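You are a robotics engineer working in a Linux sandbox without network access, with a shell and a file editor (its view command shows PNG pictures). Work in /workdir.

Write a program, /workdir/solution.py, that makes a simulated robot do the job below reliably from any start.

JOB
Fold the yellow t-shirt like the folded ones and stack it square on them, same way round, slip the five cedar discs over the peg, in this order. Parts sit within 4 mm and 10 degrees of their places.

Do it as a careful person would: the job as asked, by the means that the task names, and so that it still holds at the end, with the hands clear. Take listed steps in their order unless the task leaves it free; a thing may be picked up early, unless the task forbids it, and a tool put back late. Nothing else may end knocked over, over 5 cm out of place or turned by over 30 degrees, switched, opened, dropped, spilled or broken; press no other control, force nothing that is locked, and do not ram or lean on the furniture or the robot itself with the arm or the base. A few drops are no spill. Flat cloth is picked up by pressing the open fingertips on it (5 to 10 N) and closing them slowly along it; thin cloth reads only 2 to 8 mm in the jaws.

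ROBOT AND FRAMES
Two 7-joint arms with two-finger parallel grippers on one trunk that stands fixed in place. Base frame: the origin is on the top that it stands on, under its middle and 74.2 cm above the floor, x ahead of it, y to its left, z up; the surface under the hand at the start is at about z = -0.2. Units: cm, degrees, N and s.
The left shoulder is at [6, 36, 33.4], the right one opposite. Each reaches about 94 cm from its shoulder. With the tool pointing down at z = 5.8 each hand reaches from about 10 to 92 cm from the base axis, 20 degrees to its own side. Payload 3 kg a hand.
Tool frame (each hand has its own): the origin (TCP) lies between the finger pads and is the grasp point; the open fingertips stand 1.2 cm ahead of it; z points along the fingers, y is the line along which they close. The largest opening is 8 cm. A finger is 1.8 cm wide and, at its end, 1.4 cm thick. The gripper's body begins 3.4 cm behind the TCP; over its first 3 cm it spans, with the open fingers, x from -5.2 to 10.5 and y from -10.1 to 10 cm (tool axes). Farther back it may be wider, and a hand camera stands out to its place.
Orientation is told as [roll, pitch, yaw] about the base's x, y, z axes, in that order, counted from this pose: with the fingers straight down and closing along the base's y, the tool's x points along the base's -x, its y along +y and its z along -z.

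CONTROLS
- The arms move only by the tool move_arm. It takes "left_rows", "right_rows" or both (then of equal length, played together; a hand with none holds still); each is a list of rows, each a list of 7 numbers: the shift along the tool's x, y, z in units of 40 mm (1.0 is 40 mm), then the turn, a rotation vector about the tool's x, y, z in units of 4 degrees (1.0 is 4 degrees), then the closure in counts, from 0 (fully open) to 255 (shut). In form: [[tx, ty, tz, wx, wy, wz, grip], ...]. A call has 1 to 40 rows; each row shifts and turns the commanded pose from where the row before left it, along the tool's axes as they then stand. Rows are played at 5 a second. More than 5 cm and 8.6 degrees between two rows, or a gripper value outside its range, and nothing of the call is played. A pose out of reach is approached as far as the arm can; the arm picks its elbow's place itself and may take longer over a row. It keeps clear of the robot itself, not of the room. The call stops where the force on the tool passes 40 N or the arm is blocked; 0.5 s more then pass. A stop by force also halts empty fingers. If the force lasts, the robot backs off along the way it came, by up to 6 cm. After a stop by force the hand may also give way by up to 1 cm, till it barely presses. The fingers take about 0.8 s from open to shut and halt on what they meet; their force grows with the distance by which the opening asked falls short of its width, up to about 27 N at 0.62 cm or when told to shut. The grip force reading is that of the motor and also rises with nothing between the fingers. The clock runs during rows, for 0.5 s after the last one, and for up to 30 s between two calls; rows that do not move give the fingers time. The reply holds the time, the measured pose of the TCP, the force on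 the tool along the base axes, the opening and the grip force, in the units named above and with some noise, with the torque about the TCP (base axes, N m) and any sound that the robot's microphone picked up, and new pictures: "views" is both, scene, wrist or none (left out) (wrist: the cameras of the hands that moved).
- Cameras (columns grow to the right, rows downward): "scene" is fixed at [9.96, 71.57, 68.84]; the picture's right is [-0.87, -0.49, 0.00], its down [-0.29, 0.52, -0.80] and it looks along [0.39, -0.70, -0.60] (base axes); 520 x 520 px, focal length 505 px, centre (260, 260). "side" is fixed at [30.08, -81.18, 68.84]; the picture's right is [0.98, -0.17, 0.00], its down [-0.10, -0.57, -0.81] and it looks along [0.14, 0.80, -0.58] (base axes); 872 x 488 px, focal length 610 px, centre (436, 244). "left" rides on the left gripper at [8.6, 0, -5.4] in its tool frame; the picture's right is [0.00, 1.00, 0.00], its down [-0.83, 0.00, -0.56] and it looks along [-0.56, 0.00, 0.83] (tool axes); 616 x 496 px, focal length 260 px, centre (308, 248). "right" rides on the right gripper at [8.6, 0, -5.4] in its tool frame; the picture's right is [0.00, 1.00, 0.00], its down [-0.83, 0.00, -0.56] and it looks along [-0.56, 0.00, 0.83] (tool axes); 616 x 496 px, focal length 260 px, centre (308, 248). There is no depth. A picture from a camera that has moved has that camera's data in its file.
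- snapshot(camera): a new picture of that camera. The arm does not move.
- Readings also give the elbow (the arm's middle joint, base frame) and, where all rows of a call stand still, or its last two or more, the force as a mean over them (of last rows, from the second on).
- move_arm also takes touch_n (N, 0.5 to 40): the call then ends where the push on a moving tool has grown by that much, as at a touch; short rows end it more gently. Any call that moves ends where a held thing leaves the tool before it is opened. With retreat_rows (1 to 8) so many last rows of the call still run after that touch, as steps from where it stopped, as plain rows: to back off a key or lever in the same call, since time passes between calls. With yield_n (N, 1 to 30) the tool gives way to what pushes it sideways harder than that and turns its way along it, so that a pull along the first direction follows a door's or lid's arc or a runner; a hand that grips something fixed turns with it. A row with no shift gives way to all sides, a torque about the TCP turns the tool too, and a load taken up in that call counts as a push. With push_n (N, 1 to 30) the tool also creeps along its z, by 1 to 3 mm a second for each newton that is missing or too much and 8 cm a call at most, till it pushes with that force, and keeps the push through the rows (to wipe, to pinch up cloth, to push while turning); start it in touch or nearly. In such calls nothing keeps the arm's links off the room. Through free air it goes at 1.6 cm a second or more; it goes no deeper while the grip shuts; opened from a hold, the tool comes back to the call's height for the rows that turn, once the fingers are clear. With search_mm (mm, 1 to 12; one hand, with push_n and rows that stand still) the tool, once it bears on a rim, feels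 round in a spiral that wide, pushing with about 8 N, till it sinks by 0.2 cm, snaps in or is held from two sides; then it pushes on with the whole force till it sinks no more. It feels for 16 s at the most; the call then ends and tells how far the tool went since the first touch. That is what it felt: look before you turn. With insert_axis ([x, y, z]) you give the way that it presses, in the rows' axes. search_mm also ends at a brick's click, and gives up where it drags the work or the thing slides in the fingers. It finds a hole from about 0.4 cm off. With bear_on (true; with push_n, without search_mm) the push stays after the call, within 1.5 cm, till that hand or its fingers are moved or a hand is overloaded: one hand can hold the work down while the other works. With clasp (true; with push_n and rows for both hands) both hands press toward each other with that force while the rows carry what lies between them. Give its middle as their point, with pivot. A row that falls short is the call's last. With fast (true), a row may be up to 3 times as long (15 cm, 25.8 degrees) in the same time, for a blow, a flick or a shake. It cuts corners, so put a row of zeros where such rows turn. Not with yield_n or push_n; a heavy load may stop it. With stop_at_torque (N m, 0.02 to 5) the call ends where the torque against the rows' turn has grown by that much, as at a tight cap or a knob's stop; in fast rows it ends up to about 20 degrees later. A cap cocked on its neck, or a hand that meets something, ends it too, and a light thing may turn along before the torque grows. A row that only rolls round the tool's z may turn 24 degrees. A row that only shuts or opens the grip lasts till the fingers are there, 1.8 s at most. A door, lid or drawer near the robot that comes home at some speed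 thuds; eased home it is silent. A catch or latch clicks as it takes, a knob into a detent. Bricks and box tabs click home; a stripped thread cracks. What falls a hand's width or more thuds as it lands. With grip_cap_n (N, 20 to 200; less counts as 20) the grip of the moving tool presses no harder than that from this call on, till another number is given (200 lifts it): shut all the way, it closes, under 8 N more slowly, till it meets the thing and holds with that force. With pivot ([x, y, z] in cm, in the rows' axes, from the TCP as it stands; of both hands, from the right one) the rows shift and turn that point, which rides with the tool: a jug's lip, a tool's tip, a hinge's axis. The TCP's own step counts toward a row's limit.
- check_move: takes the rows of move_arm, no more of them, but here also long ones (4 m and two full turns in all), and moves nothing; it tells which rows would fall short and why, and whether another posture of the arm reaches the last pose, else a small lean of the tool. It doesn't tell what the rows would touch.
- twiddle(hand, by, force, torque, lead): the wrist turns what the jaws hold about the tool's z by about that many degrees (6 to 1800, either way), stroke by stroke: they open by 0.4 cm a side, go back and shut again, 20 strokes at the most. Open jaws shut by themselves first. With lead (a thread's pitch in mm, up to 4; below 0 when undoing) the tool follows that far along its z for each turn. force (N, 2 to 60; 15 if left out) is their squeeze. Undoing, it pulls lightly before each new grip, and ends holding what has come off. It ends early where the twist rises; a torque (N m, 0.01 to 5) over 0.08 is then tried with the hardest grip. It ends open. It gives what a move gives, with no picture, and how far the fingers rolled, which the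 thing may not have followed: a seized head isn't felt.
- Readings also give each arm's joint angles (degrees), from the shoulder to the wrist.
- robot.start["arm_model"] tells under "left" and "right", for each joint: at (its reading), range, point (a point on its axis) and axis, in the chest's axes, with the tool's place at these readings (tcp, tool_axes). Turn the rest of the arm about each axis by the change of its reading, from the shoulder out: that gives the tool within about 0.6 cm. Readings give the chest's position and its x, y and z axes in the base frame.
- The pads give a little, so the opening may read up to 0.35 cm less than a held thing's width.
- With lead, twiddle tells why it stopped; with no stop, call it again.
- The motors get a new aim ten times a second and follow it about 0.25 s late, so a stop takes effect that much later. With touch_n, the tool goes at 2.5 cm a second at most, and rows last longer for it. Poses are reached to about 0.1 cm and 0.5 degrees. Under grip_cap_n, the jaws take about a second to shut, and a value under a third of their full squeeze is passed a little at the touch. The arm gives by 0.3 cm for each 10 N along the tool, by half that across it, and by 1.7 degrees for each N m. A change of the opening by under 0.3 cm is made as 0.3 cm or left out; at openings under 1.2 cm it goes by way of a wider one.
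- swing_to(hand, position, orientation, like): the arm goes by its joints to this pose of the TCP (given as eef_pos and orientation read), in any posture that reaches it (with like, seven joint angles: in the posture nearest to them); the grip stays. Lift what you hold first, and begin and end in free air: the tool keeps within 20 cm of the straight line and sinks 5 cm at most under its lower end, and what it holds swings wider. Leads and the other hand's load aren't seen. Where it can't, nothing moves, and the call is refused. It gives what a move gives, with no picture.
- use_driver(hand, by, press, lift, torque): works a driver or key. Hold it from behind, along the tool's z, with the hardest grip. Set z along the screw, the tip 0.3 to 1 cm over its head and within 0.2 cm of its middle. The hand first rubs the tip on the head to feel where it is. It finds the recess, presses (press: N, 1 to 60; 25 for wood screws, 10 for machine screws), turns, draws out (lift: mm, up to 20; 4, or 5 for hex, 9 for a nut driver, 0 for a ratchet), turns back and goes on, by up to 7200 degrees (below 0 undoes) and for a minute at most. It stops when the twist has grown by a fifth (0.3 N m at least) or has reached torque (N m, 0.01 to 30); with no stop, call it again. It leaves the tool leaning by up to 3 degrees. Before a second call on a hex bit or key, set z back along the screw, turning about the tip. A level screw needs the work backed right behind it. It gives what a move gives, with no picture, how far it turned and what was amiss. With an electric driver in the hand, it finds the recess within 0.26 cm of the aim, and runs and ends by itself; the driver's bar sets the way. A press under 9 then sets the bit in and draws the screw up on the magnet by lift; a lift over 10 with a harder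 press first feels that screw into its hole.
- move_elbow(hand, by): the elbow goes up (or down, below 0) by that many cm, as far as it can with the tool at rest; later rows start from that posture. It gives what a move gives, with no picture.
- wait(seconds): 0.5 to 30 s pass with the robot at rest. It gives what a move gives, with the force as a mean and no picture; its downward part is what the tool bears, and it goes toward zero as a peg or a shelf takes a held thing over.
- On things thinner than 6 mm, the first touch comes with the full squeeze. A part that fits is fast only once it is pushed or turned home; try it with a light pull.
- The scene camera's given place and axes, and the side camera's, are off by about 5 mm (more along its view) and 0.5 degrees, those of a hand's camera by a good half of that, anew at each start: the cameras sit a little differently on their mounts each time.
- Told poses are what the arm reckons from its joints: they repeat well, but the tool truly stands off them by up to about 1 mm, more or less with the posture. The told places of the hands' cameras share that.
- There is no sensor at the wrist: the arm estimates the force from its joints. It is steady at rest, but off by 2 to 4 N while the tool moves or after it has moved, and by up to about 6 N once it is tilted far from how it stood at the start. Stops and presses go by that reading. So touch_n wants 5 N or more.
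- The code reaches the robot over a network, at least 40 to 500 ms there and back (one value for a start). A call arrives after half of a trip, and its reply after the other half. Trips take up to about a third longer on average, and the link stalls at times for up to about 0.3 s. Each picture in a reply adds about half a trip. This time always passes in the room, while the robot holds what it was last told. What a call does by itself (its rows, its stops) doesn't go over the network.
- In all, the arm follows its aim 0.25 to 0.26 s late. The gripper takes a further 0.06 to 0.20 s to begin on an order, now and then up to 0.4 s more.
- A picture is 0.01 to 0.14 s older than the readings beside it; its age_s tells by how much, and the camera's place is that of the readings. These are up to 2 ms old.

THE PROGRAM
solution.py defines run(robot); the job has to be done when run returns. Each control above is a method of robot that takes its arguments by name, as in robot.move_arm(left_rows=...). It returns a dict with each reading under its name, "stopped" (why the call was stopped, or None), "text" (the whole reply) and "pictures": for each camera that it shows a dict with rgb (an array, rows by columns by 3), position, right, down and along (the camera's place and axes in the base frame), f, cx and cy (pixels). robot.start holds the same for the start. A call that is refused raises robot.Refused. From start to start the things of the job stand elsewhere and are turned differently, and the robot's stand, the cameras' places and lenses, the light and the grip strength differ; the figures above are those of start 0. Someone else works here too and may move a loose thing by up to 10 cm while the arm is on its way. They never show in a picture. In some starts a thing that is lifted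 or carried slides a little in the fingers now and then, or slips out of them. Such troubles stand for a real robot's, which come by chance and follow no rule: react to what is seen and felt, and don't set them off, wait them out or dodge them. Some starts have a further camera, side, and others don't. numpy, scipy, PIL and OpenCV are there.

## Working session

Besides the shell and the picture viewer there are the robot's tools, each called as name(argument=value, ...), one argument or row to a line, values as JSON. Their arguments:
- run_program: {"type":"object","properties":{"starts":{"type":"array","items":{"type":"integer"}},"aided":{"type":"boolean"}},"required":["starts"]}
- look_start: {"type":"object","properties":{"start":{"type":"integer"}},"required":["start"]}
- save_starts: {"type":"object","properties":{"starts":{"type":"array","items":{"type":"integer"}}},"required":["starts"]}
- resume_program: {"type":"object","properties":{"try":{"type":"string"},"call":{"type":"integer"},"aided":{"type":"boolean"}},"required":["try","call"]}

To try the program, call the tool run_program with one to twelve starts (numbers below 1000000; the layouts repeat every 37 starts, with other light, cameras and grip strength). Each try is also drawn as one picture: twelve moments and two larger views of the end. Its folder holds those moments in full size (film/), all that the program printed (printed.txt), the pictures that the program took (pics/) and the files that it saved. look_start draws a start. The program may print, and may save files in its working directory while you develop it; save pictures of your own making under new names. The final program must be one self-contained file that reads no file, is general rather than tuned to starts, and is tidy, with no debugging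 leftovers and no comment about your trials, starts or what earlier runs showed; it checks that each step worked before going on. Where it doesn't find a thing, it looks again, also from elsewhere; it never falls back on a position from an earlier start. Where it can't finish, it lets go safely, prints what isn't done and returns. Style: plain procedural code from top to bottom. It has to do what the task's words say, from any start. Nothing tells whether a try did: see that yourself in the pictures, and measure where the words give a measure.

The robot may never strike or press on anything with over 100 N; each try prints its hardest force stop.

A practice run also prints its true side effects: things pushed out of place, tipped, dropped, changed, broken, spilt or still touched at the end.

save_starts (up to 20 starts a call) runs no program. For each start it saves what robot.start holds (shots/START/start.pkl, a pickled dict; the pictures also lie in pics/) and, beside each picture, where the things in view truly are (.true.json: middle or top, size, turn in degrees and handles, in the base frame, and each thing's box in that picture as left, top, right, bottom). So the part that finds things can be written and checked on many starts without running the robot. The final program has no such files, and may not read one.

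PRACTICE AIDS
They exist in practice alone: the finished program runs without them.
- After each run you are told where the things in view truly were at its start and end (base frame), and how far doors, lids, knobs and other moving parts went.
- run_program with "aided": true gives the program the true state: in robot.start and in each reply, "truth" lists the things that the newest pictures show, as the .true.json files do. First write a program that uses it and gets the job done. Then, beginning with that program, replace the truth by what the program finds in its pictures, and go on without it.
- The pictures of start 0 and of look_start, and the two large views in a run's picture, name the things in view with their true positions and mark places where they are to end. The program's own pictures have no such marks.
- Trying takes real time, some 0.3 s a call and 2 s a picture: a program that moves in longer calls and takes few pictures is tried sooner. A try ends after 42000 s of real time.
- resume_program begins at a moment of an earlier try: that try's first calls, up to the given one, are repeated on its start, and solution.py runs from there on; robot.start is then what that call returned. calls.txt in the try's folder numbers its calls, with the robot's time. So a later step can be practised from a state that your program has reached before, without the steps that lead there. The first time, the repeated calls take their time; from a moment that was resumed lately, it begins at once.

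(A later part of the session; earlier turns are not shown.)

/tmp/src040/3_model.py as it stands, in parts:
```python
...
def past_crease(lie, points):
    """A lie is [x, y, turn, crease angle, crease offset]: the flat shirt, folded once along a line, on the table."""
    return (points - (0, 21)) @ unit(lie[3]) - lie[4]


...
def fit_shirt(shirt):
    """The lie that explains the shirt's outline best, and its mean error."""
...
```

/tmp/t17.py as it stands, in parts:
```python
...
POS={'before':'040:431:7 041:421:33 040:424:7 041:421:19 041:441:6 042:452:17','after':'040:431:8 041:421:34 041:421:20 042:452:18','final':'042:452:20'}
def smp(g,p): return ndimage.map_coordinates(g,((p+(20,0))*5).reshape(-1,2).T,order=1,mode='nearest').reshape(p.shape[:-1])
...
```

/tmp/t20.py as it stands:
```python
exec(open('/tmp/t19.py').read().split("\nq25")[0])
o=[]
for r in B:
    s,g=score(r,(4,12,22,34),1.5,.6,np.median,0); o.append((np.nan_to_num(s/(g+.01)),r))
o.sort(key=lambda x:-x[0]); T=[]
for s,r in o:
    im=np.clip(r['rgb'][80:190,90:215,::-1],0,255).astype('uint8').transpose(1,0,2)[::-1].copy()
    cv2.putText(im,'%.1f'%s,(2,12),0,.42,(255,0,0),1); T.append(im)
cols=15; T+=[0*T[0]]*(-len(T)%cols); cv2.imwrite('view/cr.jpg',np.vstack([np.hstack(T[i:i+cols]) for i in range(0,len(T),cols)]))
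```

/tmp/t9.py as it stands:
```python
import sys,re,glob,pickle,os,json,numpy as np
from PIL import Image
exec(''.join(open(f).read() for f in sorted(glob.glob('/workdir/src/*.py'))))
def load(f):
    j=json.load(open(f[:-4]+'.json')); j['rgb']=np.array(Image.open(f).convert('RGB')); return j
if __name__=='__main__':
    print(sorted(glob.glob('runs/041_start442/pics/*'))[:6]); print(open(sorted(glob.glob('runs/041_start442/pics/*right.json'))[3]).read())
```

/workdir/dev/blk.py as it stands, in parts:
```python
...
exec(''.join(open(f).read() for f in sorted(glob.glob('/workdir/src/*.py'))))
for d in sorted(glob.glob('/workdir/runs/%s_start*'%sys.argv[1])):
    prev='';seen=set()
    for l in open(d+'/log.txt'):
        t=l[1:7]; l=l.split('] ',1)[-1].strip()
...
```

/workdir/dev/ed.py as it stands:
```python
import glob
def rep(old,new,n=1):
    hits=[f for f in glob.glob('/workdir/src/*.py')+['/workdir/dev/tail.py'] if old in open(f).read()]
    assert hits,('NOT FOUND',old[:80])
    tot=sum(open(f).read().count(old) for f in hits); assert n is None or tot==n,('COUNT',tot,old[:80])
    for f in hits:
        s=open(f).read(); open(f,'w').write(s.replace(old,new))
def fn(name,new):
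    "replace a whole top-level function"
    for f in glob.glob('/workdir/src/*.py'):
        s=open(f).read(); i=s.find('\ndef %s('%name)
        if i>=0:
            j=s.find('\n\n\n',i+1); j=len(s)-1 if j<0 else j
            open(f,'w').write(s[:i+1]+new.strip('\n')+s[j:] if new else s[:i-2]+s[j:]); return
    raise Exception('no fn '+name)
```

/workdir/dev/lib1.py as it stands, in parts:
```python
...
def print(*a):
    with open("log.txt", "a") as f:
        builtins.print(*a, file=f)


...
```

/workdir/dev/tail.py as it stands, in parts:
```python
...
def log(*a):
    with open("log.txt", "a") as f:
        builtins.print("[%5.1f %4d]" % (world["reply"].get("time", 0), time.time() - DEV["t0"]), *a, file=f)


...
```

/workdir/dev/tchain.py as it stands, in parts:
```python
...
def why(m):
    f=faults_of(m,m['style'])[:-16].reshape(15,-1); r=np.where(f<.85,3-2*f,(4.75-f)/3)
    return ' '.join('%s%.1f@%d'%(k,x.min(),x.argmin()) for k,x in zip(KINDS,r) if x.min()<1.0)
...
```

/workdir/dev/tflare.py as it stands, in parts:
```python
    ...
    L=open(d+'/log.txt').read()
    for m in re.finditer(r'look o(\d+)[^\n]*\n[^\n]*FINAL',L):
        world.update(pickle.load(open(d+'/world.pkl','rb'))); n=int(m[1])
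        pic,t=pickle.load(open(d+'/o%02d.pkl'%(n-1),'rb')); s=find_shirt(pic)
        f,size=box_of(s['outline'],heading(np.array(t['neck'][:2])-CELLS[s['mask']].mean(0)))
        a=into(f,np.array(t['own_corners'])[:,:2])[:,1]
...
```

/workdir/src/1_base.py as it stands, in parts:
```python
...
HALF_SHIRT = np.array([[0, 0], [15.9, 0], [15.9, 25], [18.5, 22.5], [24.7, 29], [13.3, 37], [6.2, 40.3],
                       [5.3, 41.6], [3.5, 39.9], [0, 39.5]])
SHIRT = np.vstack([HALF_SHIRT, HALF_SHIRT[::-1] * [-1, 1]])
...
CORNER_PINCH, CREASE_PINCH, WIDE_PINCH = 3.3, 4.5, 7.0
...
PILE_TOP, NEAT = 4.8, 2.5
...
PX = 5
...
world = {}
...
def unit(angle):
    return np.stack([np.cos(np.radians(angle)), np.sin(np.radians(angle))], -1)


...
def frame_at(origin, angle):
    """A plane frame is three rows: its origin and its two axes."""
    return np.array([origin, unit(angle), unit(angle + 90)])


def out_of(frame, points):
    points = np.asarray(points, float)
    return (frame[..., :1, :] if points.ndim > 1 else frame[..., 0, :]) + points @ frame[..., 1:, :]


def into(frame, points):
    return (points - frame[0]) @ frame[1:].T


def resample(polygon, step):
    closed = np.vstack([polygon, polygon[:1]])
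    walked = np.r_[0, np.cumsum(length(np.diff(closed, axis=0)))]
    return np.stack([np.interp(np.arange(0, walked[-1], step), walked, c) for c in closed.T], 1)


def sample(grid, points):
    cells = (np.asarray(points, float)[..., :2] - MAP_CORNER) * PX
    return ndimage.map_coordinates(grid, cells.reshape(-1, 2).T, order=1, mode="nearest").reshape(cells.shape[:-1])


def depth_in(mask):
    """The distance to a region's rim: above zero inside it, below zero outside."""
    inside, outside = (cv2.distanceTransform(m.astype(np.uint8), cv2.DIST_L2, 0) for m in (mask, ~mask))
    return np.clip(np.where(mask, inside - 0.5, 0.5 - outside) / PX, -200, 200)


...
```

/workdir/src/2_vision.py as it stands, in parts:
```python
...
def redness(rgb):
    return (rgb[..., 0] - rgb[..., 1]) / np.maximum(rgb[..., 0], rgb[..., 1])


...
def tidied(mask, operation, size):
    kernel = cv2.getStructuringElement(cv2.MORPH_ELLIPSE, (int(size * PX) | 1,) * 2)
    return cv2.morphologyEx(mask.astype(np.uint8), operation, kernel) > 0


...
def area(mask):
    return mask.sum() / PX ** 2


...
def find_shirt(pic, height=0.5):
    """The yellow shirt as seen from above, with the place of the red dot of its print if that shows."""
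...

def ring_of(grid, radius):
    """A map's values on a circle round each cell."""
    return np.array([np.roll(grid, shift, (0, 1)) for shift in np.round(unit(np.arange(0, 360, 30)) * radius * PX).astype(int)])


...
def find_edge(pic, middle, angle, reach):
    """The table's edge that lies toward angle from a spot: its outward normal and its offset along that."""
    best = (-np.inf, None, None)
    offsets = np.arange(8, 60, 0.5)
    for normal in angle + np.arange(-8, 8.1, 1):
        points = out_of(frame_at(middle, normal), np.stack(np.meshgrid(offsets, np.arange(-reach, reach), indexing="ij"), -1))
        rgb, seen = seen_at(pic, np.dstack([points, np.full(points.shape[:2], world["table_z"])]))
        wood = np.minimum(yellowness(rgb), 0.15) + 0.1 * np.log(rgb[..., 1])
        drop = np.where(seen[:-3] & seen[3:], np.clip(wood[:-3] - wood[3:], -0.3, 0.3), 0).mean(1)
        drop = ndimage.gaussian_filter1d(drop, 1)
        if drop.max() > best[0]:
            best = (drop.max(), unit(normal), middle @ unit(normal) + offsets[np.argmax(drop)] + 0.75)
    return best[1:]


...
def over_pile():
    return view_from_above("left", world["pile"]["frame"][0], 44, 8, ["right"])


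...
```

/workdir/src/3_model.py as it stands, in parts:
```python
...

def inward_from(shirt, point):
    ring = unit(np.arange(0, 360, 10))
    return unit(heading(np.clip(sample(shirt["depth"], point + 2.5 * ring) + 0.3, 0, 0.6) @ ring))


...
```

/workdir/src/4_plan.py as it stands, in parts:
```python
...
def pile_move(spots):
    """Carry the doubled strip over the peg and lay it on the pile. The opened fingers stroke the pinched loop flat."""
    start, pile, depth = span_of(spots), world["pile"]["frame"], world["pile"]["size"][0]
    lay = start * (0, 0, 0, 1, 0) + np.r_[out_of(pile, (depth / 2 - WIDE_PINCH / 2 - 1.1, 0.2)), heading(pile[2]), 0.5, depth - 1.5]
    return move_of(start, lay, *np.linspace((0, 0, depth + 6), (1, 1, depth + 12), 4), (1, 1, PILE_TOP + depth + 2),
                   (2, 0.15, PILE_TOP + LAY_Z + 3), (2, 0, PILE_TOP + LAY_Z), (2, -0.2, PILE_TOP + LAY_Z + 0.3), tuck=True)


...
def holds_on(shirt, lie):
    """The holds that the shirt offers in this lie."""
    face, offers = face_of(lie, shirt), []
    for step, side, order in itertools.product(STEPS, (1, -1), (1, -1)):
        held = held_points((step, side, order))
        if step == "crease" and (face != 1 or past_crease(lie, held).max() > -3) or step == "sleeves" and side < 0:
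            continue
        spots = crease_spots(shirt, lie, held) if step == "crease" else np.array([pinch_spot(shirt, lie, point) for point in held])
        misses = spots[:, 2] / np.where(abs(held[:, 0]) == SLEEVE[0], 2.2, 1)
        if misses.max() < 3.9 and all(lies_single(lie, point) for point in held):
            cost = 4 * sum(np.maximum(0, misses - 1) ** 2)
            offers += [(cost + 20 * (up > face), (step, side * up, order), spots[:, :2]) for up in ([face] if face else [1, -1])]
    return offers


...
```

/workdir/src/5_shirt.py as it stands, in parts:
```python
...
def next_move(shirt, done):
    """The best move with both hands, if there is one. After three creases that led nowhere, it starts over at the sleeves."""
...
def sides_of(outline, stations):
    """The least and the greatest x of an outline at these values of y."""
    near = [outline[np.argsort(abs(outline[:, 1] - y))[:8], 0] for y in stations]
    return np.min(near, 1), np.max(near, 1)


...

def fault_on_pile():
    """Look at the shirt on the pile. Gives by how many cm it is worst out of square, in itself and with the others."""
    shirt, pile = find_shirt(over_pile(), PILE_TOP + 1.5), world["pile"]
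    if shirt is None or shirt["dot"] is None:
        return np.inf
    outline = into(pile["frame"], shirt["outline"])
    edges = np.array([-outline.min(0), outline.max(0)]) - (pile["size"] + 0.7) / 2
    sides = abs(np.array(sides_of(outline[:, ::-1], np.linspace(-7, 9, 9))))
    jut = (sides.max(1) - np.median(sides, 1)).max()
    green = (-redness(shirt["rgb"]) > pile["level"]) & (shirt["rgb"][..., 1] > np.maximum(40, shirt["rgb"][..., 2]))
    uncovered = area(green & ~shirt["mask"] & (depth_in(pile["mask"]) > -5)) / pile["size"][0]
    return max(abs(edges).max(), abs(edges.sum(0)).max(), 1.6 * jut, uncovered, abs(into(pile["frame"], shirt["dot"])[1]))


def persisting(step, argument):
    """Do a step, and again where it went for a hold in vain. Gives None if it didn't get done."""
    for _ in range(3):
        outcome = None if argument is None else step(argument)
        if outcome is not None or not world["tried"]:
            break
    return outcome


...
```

View /workdir/view/cr.jpg

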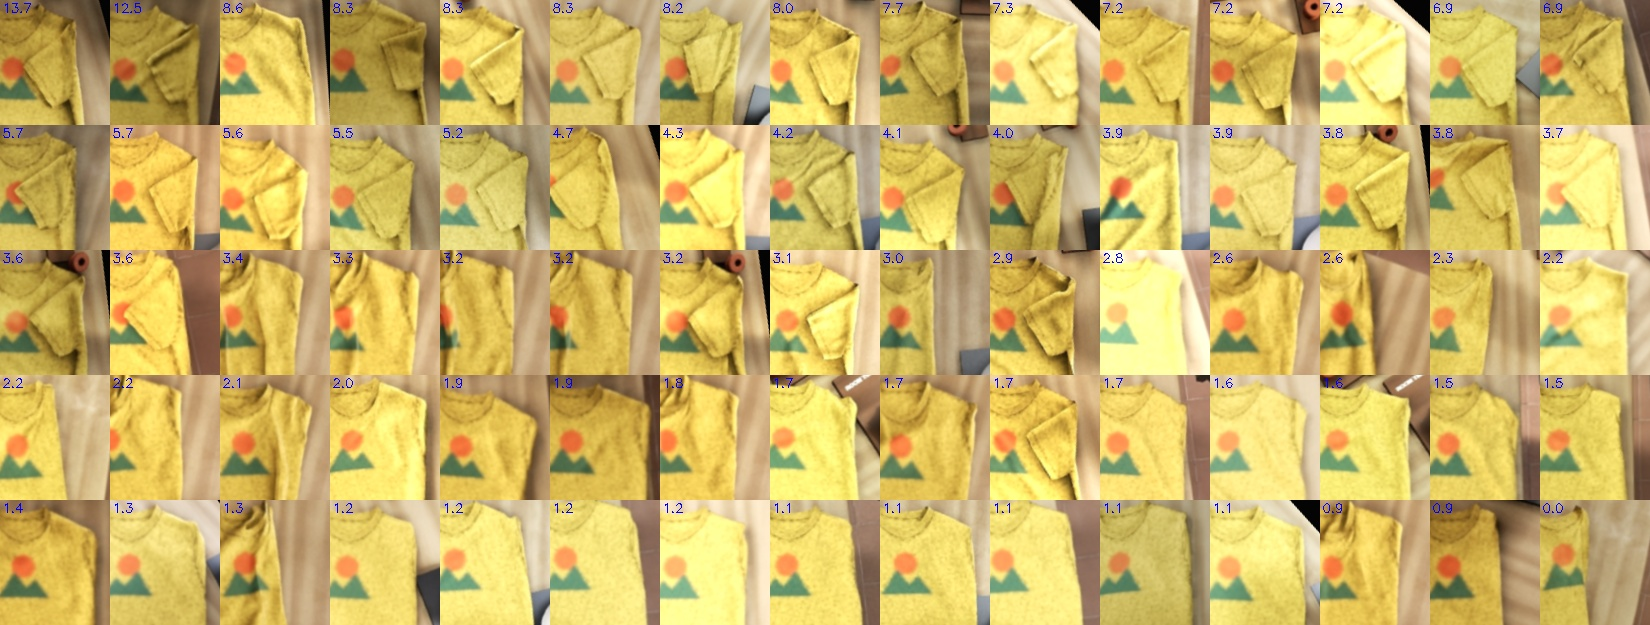

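```bash
cd /workdir; cat > /tmp/t21.py <<'E'
exec(open('/tmp/t20.py').read().split("\nfor s,r in o")[0])
pos=set(range(30))-{2,25}|{30,31,36,37,39,54}
for i,(s,r) in enumerate(o): r['pos']=i in pos
F=[dict(r,pos=r['name']=='042:452:20') for r in R if r['kind']=='final']+[dict(r,pos=True) for r in R if r['kind']=='after' and r['name'] in POS['after'].split()]
pickle.dump(([r for s,r in o],F),open('/tmp/lab.pkl','wb'))
E
python3 /tmp/t21.py; cat > /tmp/t22.py <<'E'
exec(open('/tmp/t17.py').read().split("\nif __name__")[0])
B,F=pickle.load(open('/tmp/lab.pkl','rb'))
def score(r,box,thr,size,sig,pct,chan,floor):
    rgb=r['rgb']; m=r['depth']>0; tint=redness(rgb)-np.median(redness(rgb)[m])
    printed=tidied(tidied(abs(tint)>thr,cv2.MORPH_OPEN,1.2)&m,cv2.MORPH_DILATE,1.6)
    ok=(r['depth']>1)&~printed
    shade=cv2.GaussianBlur(np.log(rgb).mean(-1) if chan==0 else np.log(rgb.sum(-1)),(0,0),sig*PX)
    k=cv2.getStructuringElement(cv2.MORPH_ELLIPSE,(int(size*PX)|1,)*2)
    dark=cv2.morphologyEx(shade,cv2.MORPH_BLACKHAT,k)
    U,V=np.meshgrid(np.arange(-20,20,.2),np.arange(0,44,.2),indexing='ij'); reg=ok&(U>box[0])&(U<box[1])&(V>box[2])&(V<box[3])
    if reg.sum()<200: return 0
    return np.sort(dark[reg])[-int(pct*25)]/(np.percentile(dark[ok],70)+floor)
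if __name__=='__main__':
 for P in itertools.product((.14,),(1.4,2.2),(.12,.22),(1,2.5),(0,1),(.005,)):
  line=''
  for S,box in ((B,(4,12.5,22,34)),(F,(-7,7,22,34))):
    s=np.array([score(r,box,*P) for r in S]); p=np.array([r['pos'] for r in S]); good=np.array([':428:' not in r['name'] or S is F for r in S])
    line+=' pos %s neg %s |'%(np.sort(s[p])[:4].round(1),np.sort(s[~p&good])[::-1][:7 if S is B else 4].round(1))
  print(P[1:5],line)
E
python3 /tmp/t22.py
```

```text
(1.4, 0.12, 1, 0)  pos [3.8 5.4 5.8 7. ] neg [11.6  6.8  4.9  4.9  4.3  3.8  3.8] | pos [ 5.1  7.1  7.5 11. ] neg [7.  6.7 5.6 5.4] |
(1.4, 0.12, 1, 1)  pos [3.7 5.3 5.6 7. ] neg [12.3  6.9  4.6  4.3  4.2  3.8  3.7] | pos [ 5.   7.1  7.5 11. ] neg [6.8 6.5 5.4 5.3] |
(1.4, 0.12, 2.5, 0)  pos [3.3 4.2 4.4 4.9] neg [6.4 5.4 3.4 3.2 3.1 2.8 2.7] | pos [4.1 4.8 5.7 7.1] neg [5.  5.  3.7 3.7] |
(1.4, 0.12, 2.5, 1)  pos [3.1 4.3 4.3 4.6] neg [6.5 5.4 3.1 3.1 2.8 2.7 2.6] | pos [4.  4.6 5.6 7. ] neg [4.9 4.8 3.6 3.6] |
(1.4, 0.22, 1, 0)  pos [4.4 5.9 6.2 7.9] neg [13.7  8.4  5.4  5.2  5.2  4.8  4.3] | pos [ 5.6  7.3  9.1 12.6] neg [9.2 9.1 7.5 6.9] |
(1.4, 0.22, 1, 1)  pos [4.2 5.6 6.  7.3] neg [14.2  8.3  5.3  4.8  4.6  4.3  4.2] | pos [ 5.4  6.8  8.9 12.1] neg [8.9 8.8 7.2 6.8] |
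(1.4, 0.22, 2.5, 0)  pos [3.7 4.6 4.7 5. ] neg [7.6 6.7 3.9 3.6 3.6 3.5 3. ] | pos [4.6 5.2 7.  8.3] neg [6.8 6.6 4.6 4.5] |
(1.4, 0.22, 2.5, 1)  pos [3.5 4.4 4.4 4.7] neg [7.9 6.6 3.9 3.5 3.2 2.9 2.9] | pos [4.4 4.8 6.7 8.1] neg [6.6 6.4 4.5 4.4] |
(2.2, 0.12, 1, 0)  pos [3.6 4.5 6.2 6.6] neg [11.2  6.9  5.7  4.6  4.6  4.5  4.2] | pos [4.6 6.9 7.1 8.8] neg [6.7 6.5 5.4 5.1] |
(2.2, 0.12, 1, 1)  pos [3.5 4.5 6.2 6.7] neg [12.1  7.1  4.9  4.5  4.5  4.3  4.3] | pos [4.7 6.7 7.1 8.8] neg [7.  6.2 5.5 5.1] |
(2.2, 0.12, 2.5, 0)  pos [3.2 3.6 4.2 4.6] neg [7.5 5.8 4.5 3.4 3.4 3.  2.9] | pos [3.7 5.6 5.8 5.9] neg [4.3 4.2 4.2 4.1] |
(2.2, 0.12, 2.5, 1)  pos [3.2 3.6 4.2 4.4] neg [8.  5.9 3.9 3.4 3.2 2.9 2.9] | pos [3.6 5.5 5.7 5.8] neg [4.3 4.2 4.1 4. ] |
(2.2, 0.22, 1, 0)  pos [3.9 5.  6.7 7.2] neg [13.4  8.2  6.   5.5  5.1  5.   4.5] | pos [4.9 7.3 8.4 8.7] neg [8.1 7.7 6.6 6.1] |
(2.2, 0.22, 1, 1)  pos [3.8 5.  6.8 7.4] neg [14.3  8.2  5.3  5.1  5.1  4.9  4.3] | pos [4.9 7.1 8.3 9.4] neg [8.  7.7 6.9 5.8] |
(2.2, 0.22, 2.5, 0)  pos [3.5 3.9 4.7 5.3] neg [9.1 6.9 4.8 4.2 3.9 3.3 3.3] | pos [3.8 5.4 6.3 6.8] neg [5.8 5.4 5.1 5. ] |
(2.2, 0.22, 2.5, 1)  pos [3.4 3.9 4.5 5. ] neg [9.7 6.9 4.2 4.1 3.5 3.2 3.2] | pos [3.8 5.5 6.  6.6] neg [5.6 5.3 5.  4.9] |
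```

```bash
cd /workdir; cat > /tmp/t23.py <<'E'
exec(open('/tmp/t17.py').read().split("\nif __name__")[0])
from multiprocessing import Pool
B,F=pickle.load(open('/tmp/lab.pkl','rb'))
def score(r,box,thr,half,w,mode,floor):
    rgb=r['rgb']; m=r['depth']>0; tint=redness(rgb)-np.median(redness(rgb)[m])
    printed=tidied(tidied((tint>thr)&(rgb[...,0]>.75*np.median(rgb[...,0][m]))|(tint<-thr),cv2.MORPH_OPEN,1.0)&m,cv2.MORPH_DILATE,1.2)
    shade=np.where((r['depth']>0.6)&~printed,np.log(rgb).mean(-1),np.nan)
    pts=np.stack(np.meshgrid(np.arange(*box[:2],.25),np.arange(*box[2:],.25)),-1).reshape(-1,2)
    a=np.arange(0,180,15)[:,None,None]
    probe=np.linspace(-half,half,7)[:,None,None]*unit(a)+np.array([-w,0,w])[:,None]*unit(a+90)
    v=smp(shade,pts[:,None,None,None]+probe)
    d=np.median(np.minimum(v[...,0],v[...,2])-v[...,1],1) if mode==0 else np.mean(np.minimum(v[...,0],v[...,2])-v[...,1],1) if mode==1 else np.median((v[...,0]+v[...,2])/2-v[...,1],1)
    return np.nan_to_num(np.nanmax(d))/(np.nanmedian(abs(shade[3:]-shade[:-3]))+floor)
def ev(P):
  line=''
  for S,box in ((B,(4,12,22,34)),(F,(-6.5,6.5,22,34))):
    s=np.array([score(r,box,*P) for r in S]); p=np.array([r['pos'] for r in S]); good=np.array([':428:' not in r['name'] or S is F for r in S])
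    line+=' pos %s neg %s |'%(np.sort(s[p])[:5].round(1),np.sort(s[~p&good])[::-1][:7 if S is B else 4].round(1))
  return str(P)+line
if __name__=='__main__':
  with Pool(2) as p: print('\n'.join(p.map(ev,list(itertools.product((.13,),(1.2,2),(.5,.8),(0,1,2),(.012,))))))
E
python3 /tmp/t23.py
```

```text
(0.13, 1.2, 0.5, 0, 0.012) pos [2.3 3.  3.7 4.  4.2] neg [3.1 2.8 2.4 2.1 1.8 1.7 1.7] | pos [2.3 2.9 3.  7.5 7.9] neg [2.  1.8 1.7 1.7] |
(0.13, 1.2, 0.5, 1, 0.012) pos [2.2 2.6 3.3 4.  4.2] neg [2.9 2.4 2.2 2.  1.7 1.7 1.6] | pos [2.2 2.6 2.9 6.2 8.8] neg [2.  1.7 1.5 1.5] |
(0.13, 1.2, 0.5, 2, 0.012) pos [3.3 4.3 4.7 5.2 6.1] neg [4.5 3.5 2.6 2.5 2.4 2.4 2.3] | pos [ 2.9  4.1  4.4 10.2 10.5] neg [3.2 2.8 2.6 2.6] |
(0.13, 1.2, 0.8, 0, 0.012) pos [3.7 4.2 4.7 5.9 6.5] neg [7.7 5.9 3.4 3.3 3.2 3.2 3.1] | pos [ 3.8  5.   5.1  7.3 12. ] neg [3.5 2.7 2.7 2.6] |
(0.13, 1.2, 0.8, 1, 0.012) pos [2.9 4.2 4.2 5.4 6.1] neg [7.5 5.6 3.3 3.2 2.9 2.8 2.8] | pos [ 3.4  4.8  5.1  6.6 11.9] neg [2.8 2.6 2.5 2.5] |
(0.13, 1.2, 0.8, 2, 0.012) pos [5.2 6.5 6.6 7.3 7.7] neg [9.4 6.7 4.3 3.7 3.6 3.4 3.4] | pos [ 4.4  6.4  6.5 11.2 12.7] neg [4.6 4.4 3.6 3.5] |
(0.13, 2, 0.5, 0, 0.012) pos [2.3 3.  3.7 4.  4.2] neg [3.1 2.8 2.4 2.1 1.8 1.7 1.7] | pos [2.3 2.9 3.  7.5 7.9] neg [2.  1.8 1.7 1.7] |
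(0.13, 2, 0.5, 1, 0.012) pos [2.2 2.6 3.3 4.  4.2] neg [2.9 2.4 2.2 2.  1.7 1.7 1.6] | pos [2.2 2.6 2.9 6.2 8.8] neg [2.  1.7 1.5 1.5] |
(0.13, 2, 0.5, 2, 0.012) pos [3.3 4.3 4.7 5.2 6.1] neg [4.5 3.5 2.6 2.5 2.4 2.4 2.3] | pos [ 2.9  4.1  4.4 10.2 10.5] neg [3.2 2.8 2.6 2.6] |
(0.13, 2, 0.8, 0, 0.012) pos [3.7 4.2 4.6 5.9 6.3] neg [7.7 5.9 3.4 3.3 3.2 3.2 3.1] | pos [ 3.8  5.   5.1  7.3 12. ] neg [3.5 2.7 2.7 2.6] |
(0.13, 2, 0.8, 1, 0.012) pos [2.9 4.2 4.2 5.4 6.1] neg [7.5 5.6 3.3 3.2 2.9 2.8 2.8] | pos [ 3.4  4.8  5.1  6.6 11.9] neg [2.8 2.6 2.5 2.4] |
(0.13, 2, 0.8, 2, 0.012) pos [5.2 6.5 6.6 7.3 7.7] neg [9.4 6.7 4.3 3.7 3.6 3.4 3.4] | pos [ 4.4  6.4  6.5 11.2 12.7] neg [4.6 4.4 3.6 3.5] |
```

```bash
cd /workdir; sed -i 's/v\[...,1\],1)/v[...,1],-1)/g' /tmp/t23.py; python3 /tmp/t23.py
```

```text
(0.13, 1.2, 0.5, 0, 0.012) pos [2.5 3.1 3.2 3.3 3.5] neg [5.4 3.7 2.1 2.  1.9 1.6 1.5] | pos [2.8 2.8 4.3 5.5 6.5] neg [2.6 1.9 1.5 1.4] |
(0.13, 1.2, 0.5, 1, 0.012) pos [3.1 3.2 3.2 3.3 3.3] neg [5.5 3.  2.1 1.9 1.7 1.6 1.4] | pos [2.6 2.6 5.  5.  6. ] neg [2.4 1.8 1.3 1.3] |
(0.13, 1.2, 0.5, 2, 0.012) pos [3.8 4.4 4.6 5.2 5.2] neg [7.4 3.9 2.7 2.5 2.4 2.4 2.2] | pos [3.2 3.9 5.5 6.8 9.2] neg [3.2 3.1 2.4 2.1] |
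(0.13, 1.2, 0.8, 0, 0.012) pos [4.7 5.  5.3 5.5 5.8] neg [10.9  6.4  3.9  3.7  3.1  2.8  2.6] | pos [3.6 5.5 5.6 5.9 9.1] neg [4.2 3.9 3.1 3. ] |
(0.13, 1.2, 0.8, 1, 0.012) pos [4.7 4.9 5.  5.2 5.3] neg [9.8 5.7 3.7 3.4 2.9 2.5 2.4] | pos [3.6 5.1 5.3 5.3 8.2] neg [4.2 3.4 3.1 2.8] |
(0.13, 1.2, 0.8, 2, 0.012) pos [5.6 6.7 6.8 6.9 7.2] neg [11.5  7.3  4.1  3.9  3.4  3.3  3.2] | pos [4.5 6.  7.9 9.1 9.4] neg [4.6 4.5 3.9 3.7] |
(0.13, 2, 0.5, 0, 0.012) pos [2.2 2.6 2.6 2.8 2.9] neg [4.9 2.7 2.  1.9 1.8 1.3 1.2] | pos [2.2 2.4 2.6 2.8 3.9] neg [1.9 1.4 1.2 1.1] |
(0.13, 2, 0.5, 1, 0.012) pos [2.  2.4 2.5 2.6 2.6] neg [4.3 2.5 1.8 1.5 1.2 1.2 1.2] | pos [2.1 2.3 2.4 2.5 3.3] neg [1.8 1.1 1.  1. ] |
(0.13, 2, 0.5, 2, 0.012) pos [3.2 3.5 3.9 4.1 4.5] neg [6.4 3.3 2.6 2.3 2.3 2.  1.7] | pos [3.  3.8 3.9 4.6 5.4] neg [2.3 2.  1.8 1.7] |
(0.13, 2, 0.8, 0, 0.012) pos [4.  4.4 4.8 5.  5.4] neg [8.  4.8 3.6 3.3 2.7 2.6 2.5] | pos [3.1 3.3 4.2 4.7 5.1] neg [4.1 3.  2.8 2.5] |
(0.13, 2, 0.8, 1, 0.012) pos [4.2 4.3 4.5 4.5 4.8] neg [5.  4.7 3.  2.6 2.3 2.2 2.1] | pos [2.6 3.3 4.1 4.6 4.9] neg [3.8 2.5 2.2 2.1] |
(0.13, 2, 0.8, 2, 0.012) pos [4.8 5.7 6.1 6.2 6.5] neg [9.5 5.7 4.  3.5 3.3 2.9 2.9] | pos [3.8 5.4 6.  6.7 7.8] neg [4.6 3.7 3.4 3.2] |
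```

```bash
cd /workdir; python3 - <<'E'
exec(open('dev/ed.py').read())
rep('''def ring_of(grid, radius):''','''def flap_edge(shirt, frame, low, high):
    """How dark the darkest thin line in a rectangle of the plain cloth is. Over 1, it is taken for the edge of a flap."""
    rgb, mask = shirt["rgb"], shirt["mask"]
    tint = redness(rgb) - np.median(redness(rgb)[mask])
    printed = mask & (abs(tint) > 0.13) & ((tint < 0) | (rgb[..., 0] > 0.75 * np.median(rgb[..., 0][mask])))
    plain = (shirt["depth"] > 0.6) & ~tidied(tidied(printed, cv2.MORPH_OPEN, 1), cv2.MORPH_DILATE, 1.2)
    shade = np.where(plain, np.log(rgb).mean(-1), np.nan)
    strokes = np.array([out_of(frame_at((0, 0), angle), grid_of(np.linspace(-2, 2, 7), (-0.5, 0, 0.5))) for angle in range(0, 180, 15)])
    middles = out_of(frame, grid_of(*np.linspace(low, high, 50).T))
    darkness = np.median(sample(shade, middles[:, :, None, None, None] + strokes) @ (0.5, -1, 0.5), -1)
    grain = np.nanmedian(abs(shade[3:] - shade[:-3]))
    return np.nan_to_num(darkness).max() / (2.8 * grain + 0.034)


def ring_of(grid, radius):''')
rep('''def resample(polygon, step):''','''def grid_of(xs, ys):
    return np.stack(np.meshgrid(xs, ys, indexing="ij"), -1)


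def resample(polygon, step):''')
rep('''np.stack(np.meshgrid(offsets, np.arange(-reach, reach), indexing="ij"), -1))''','''grid_of(offsets, np.arange(-reach, reach)))''')
rep('''def inward_from(shirt, point):''','''def sleeve_on_top(shirt, lie, side):
    """Whether a sleeve lies flipped over onto the chest. A crease that is lifted under it would leave it there."""
    frame = frame_at(lie[:2], lie[2])
    return sample(shirt["depth"], out_of(frame, (21 * side, 27.5))) < -2 and flap_edge(shirt, frame, (4 * side, 22), (12 * side, 34)) > 1


def inward_from(shirt, point):''')
rep('''        if step == "crease" and (face != 1 or past_crease(lie, held).max() > -3) or step == "sleeves" and side < 0:
            continue
''','''        if step == "sleeves" and side < 0:
            continue
        if step == "crease" and (face != 1 or past_crease(lie, held).max() > -3 or sleeve_on_top(shirt, lie, side)):
            continue
''')
rep("(depth / 2 - WIDE_PINCH / 2 - 1.1, 0.2)","(depth / 2 - WIDE_PINCH / 2 - 1.1, 0)")
E
cat > /tmp/t24.py <<'E'
exec(open('/tmp/t9.py').read().split("if __name__")[0])
import time
def collar(shirt,frame):
    ys=np.arange(-10.4,10.5,.2)
    bare=np.argmax(sample(shirt['depth'],out_of(frame,grid_of(np.arange(-15,-4,.1),ys)))+(np.arange(110)[:,None]>108)*99>0,0)
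    return ys[26+np.argmax(ndimage.gaussian_filter1d(2.*bare[26:-26]-bare[:-52]-bare[52:],2))]
NECK=resample(SHIRT,.7); NECK=NECK[(abs(NECK[:,0])<7)&(NECK[:,1]>30)]-HALF_SHIRT[-1]
def collar2(shirt,frame):
    spots=grid_of(np.arange(-13,-5,.25),np.arange(-6,6,.25)).reshape(-1,1,2)
    rims=np.array([out_of(frame_at((0,0),t),NECK) for t in range(75,106,5)])[:,None]
    return spots[np.argmin(abs(sample(shirt['depth'],out_of(frame,spots+rims))).mean(-1).min(0)),0,1]
for d in sorted(glob.glob('runs/04[0-9]_start*')):
    world.update(pickle.load(open(d+'/world.pkl','rb'))); txt=open(d+'/log.txt').read(); fr=world['pile']['frame']
    for n in re.findall(r'look o(\d+)[^\n]*\n[^\n]*FINAL widths',txt):
        pic,t=pickle.load(open(d+'/o%s.pkl'%n,'rb')); s=find_shirt(pic,PILE_TOP+1.5)
        if s['dot'] is None: continue
        o=into(fr,s['outline']); dot=into(fr,s['dot']); t0=time.time()
        print(d[7:].replace('_start',':'),n,'f%.2f'%flap_edge(s,fr,dot+(-4,-6.5),dot+(8,6.5)),'c %.1f %.1f'%(collar(s,fr),collar2(s,fr)),t and 'T %.1f'%into(fr,np.array(t['neck'][:2]))[1] or '','m %.1f'%((o[:,1].min()+o[:,1].max())/2),end=' | ')
print(time.time()-t0)
E
python3 /tmp/t24.py
```

```text
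0:407 13 f0.48 c -1.6 -1.5 T -1.2 m -0.6 | 0:409 30 f0.74 c -2.0 -2.0 T -1.7 m -1.2 | 0:413 09 f0.56 c -0.4 -0.5 T -0.0 m -0.2 | 0:413 21 f0.38 c -2.4 -2.2 T -1.9 m -0.8 | 0:416 18 f0.67 c -0.0 0.0 T 0.5 m -0.3 | 0:420 11 f0.29 c 1.6 1.8 T 1.7 m 0.2 | 0:421 10 f0.57 c -5.2 5.8 T 5.8 m 4.4 | 0:424 25 f0.69 c 0.2 0.8 T 0.3 m 0.2 | 0:435 10 f0.37 c -1.2 -1.2 T -0.9 m -0.1 | 0:436 15 f0.38 c 2.4 3.2 T 2.5 m 1.7 | 0:439 10 f0.40 c 0.8 0.5 T 0.6 m 0.0 | 1:14 18 f0.42 c 2.6 2.8  m 0.8 | 1:14 28 f0.50 c -0.6 -0.2  m 0.2 | 1:24 09 f0.48 c -1.4 -1.2  m 0.4 | 1:428 11 f0.66 c 2.8 3.0  m 1.2 | 1:428 29 f0.66 c 0.2 0.2  m 0.1 | 1:431 09 f0.53 c 0.2 -0.5  m 0.2 | 1:436 11 f0.49 c 0.6 0.5  m 0.7 | 1:441 28 f0.51 c -0.6 -0.8  m -0.3 | 1:442 09 f1.09 c -0.6 -0.8  m -0.9 | 1:443 11 f0.37 c 0.8 0.5  m 0.7 | 1:444 11 f0.96 c 1.2 0.8  m 0.2 | 1:445 11 f0.40 c 2.2 2.0  m 0.5 | 1:445 21 f0.52 c 1.6 1.5  m 1.0 | 1:446 09 f0.70 c 1.4 1.2  m 0.5 | 2:421 10 f0.48 c -0.8 -0.8  m 0.3 | 2:442 09 f0.59 c 3.0 3.2  m 1.2 | 2:447 08 f0.50 c -0.2 -0.2  m -0.4 | 2:448 08 f0.55 c 0.4 0.2  m 0.1 | 2:449 08 f0.40 c 0.2 0.0  m 0.7 | 2:450 15 f0.51 c 1.8 1.5  m 0.6 | 2:451 11 f0.37 c 0.6 1.0  m 0.4 | 2:452 11 f0.89 c 1.8 1.8  m 0.9 | 2:452 20 f2.65 c -0.0 0.0  m 1.3 | 2:453 09 f0.73 c -0.0 -0.5  m -0.2 | 2:453 20 f0.89 c 1.4 1.5  m 0.3 | 2:454 09 f0.83 c 0.6 0.5  m 0.2 | 2:455 09 f0.52 c 1.0 1.5  m 0.7 | 2:456 09 f0.43 c -0.6 -0.5  m -0.1 | 0.04780983924865723
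```

```bash
cd /workdir; python3 - <<'E'
exec(open('dev/ed.py').read())
fn('fault_on_pile','''
def collar_offset(shirt, frame):
    """How far to the side the collar lies: it is the notch between two points at the near end of the outline."""
    half = round(HALF_SHIRT[7, 0] * PX)
    ys = np.arange(-2 * half, 2 * half + 1) / PX
    bare = np.sum(sample(shirt["depth"], out_of(frame, grid_of(np.arange(-15, -4, 0.1), ys))) < 0, axis=0, dtype=float)
    notch = 2 * bare[half:-half] - bare[:-2 * half] - bare[2 * half:]
    return ys[half + np.argmax(ndimage.gaussian_filter1d(notch, 2))]


def fault_on_pile():
    """Look at the shirt on the pile. Gives by how many cm it is worst out of square, in itself and with the others."""
    shirt, pile = find_shirt(over_pile(), PILE_TOP + 1.5), world["pile"]
    if shirt is None or shirt["dot"] is None:
        return np.inf
    outline, dot = into(pile["frame"], shirt["outline"]), into(pile["frame"], shirt["dot"])
    edges = np.array([-outline.min(0), outline.max(0)]) - (pile["size"] + 0.7) / 2
    sides = abs(np.array(sides_of(outline[:, ::-1], np.linspace(-7, 9, 9))))
    jut = (sides.max(1) - np.median(sides, 1)).max()
    green = (-redness(shirt["rgb"]) > pile["level"]) & (shirt["rgb"][..., 1] > np.maximum(40, shirt["rgb"][..., 2]))
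    uncovered = area(green & ~shirt["mask"] & (depth_in(pile["mask"]) > -5)) / pile["size"][0]
    return max(abs(edges).max(), abs(edges.sum(0)).max(), 1.6 * jut, uncovered, abs(dot[1]), abs(collar_offset(shirt, pile["frame"])),
               2 * flap_edge(shirt, pile["frame"], dot + (-4, -6.5), dot + (8, 6.5)))
''')
E
cat > /tmp/t25.py <<'E'
exec(open('/tmp/t9.py').read().split("if __name__")[0])
src=open('/workdir/src/5_shirt.py').read(); i=src.index('def fault_on_pile'); exec(src[i:src.index('def persisting')].replace('return max(abs(edges)','return (abs(edges)'))
for d in sorted(glob.glob('runs/%s_start*'%sys.argv[1])):
    world.update(pickle.load(open(d+'/world.pkl','rb'))); txt=open(d+'/log.txt').read()
    for n in re.findall(r'look o(\d+)[^\n]*\n[^\n]*FINAL widths',txt):
        pic,t=pickle.load(open(d+'/o%s.pkl'%n,'rb')); over_pile=lambda:pic
        print(d[7:].replace('_start',':'),n,' '.join('%.1f'%v for v in np.atleast_1d(fault_on_pile())),end=' | ')
E
python3 /tmp/t25.py '04[12]'; cat > /tmp/t26.py <<'E'
exec(open('/workdir/dev/tchain.py').read().split("\nif __name__")[0])
for x in '040:431:7 041:421:33 040:424:7 041:421:19 041:441:6 042:452:17 041:431:6 042:454:6 041:14:11'.split():
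    r,s,n=x.split(':'); d='/workdir/runs/%s_start%s'%(r,s)
    world.update(pickle.load(open(d+'/world.pkl','rb')),tried=[],creases=0,missed=0); world['lay_costs']={}
    sh=find_shirt(pickle.load(open(d+'/o%02d.pkl'%int(n),'rb'))[0]); e,lie=fit_shirt(sh)
    m=next_move(sh,['sleeves','diagonal','edge'])
    print(x,[bool(sleeve_on_top(sh,lie,k)) for k in (1,-1)],pickle.load(open(d+'/m%02d.pkl'%int(n),'rb'))['hold'],'->',m and (m['hold'],round(m['cost']),why(m)),flush=True)
E
python3 /tmp/t26.py
```

```text
1:14 18 1.7 1.0 1.3 0.4 1.9 2.6 0.8 | 1:14 28 0.7 0.3 1.7 0.1 0.3 0.6 1.0 | 1:24 09 1.3 0.7 1.7 0.0 0.5 1.4 1.0 | 1:428 11 1.5 0.7 0.8 0.0 2.1 2.8 1.3 | 1:428 29 1.4 0.5 0.8 0.1 1.1 0.2 1.3 | 1:431 09 0.6 0.7 1.3 0.0 0.5 0.2 1.1 | 1:436 11 1.1 0.7 1.0 0.0 0.6 0.6 1.0 | 1:441 28 0.8 1.1 0.8 0.0 1.1 0.6 1.0 | 1:442 09 1.1 0.5 1.3 0.3 0.3 0.6 2.2 | 1:443 11 0.9 0.7 1.2 0.1 0.1 0.8 0.7 | 1:444 11 0.8 0.8 0.6 0.0 0.0 1.2 1.9 | 1:445 11 0.9 0.8 2.3 0.1 1.9 2.2 0.8 | 1:445 21 1.0 1.2 0.8 0.1 0.0 1.6 1.0 | 1:446 09 0.7 0.4 1.3 0.0 0.6 1.4 1.4 | 2:421 10 1.1 1.5 1.9 0.0 0.3 0.8 1.0 | 2:442 09 1.3 0.1 1.7 0.4 1.5 3.0 1.2 | 2:447 08 1.0 0.8 0.9 0.1 1.0 0.2 1.0 | 2:448 08 0.9 1.5 0.8 0.2 0.1 0.4 1.1 | 2:449 08 1.9 0.8 1.2 1.1 0.5 0.2 0.8 | 2:450 15 1.0 0.9 2.0 0.2 1.0 1.8 1.0 | 2:451 11 0.9 0.7 1.6 0.2 0.8 0.6 0.7 | 2:452 11 1.8 0.8 0.7 0.8 2.4 1.8 1.8 | 2:452 20 1.8 1.0 2.5 0.0 0.7 0.0 5.3 | 2:453 09 1.1 0.5 2.9 0.5 0.5 0.0 1.5 | 2:453 20 1.2 1.8 0.9 0.4 1.0 1.4 1.8 | 2:454 09 1.3 0.7 0.8 0.1 0.2 0.6 1.7 | 2:455 09 1.1 0.8 1.6 0.0 1.5 1.0 1.0 | 2:456 09 0.5 0.5 1.8 0.0 0.7 0.6 0.9 | 040:431:7 [False, True] ('crease', -1, -1) -> (('edge', 1, -1), 42, 'Rlim0.8@14 Ltip0.9@14')
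041:421:33 [True, False] ('crease', 1, 1) -> (('edge', -1, 1), 1, '')
040:424:7 [False, True] ('crease', -1, 1) -> (('crease', 1, 1), 1, '')
041:421:19 [True, False] ('crease', 1, 1) -> (('crease', -1, 1), 20, '')
041:441:6 [True, False] ('crease', 1, 1) -> (('crease', -1, 1), 6, '')
042:452:17 [True, False] ('crease', 1, 1) -> (('crease', -1, 1), 11, '')
041:431:6 [False, False] ('crease', -1, -1) -> (('crease', 1, -1), 99, '')
042:454:6 [False, False] ('crease', -1, -1) -> (('crease', -1, -1), 26, 'Ltip0.9@14')
041:14:11 [False, False] ('crease', -1, -1) -> (('crease', -1, -1), 244, 'Lhand0.7@14 Rtip0.6@2')
```

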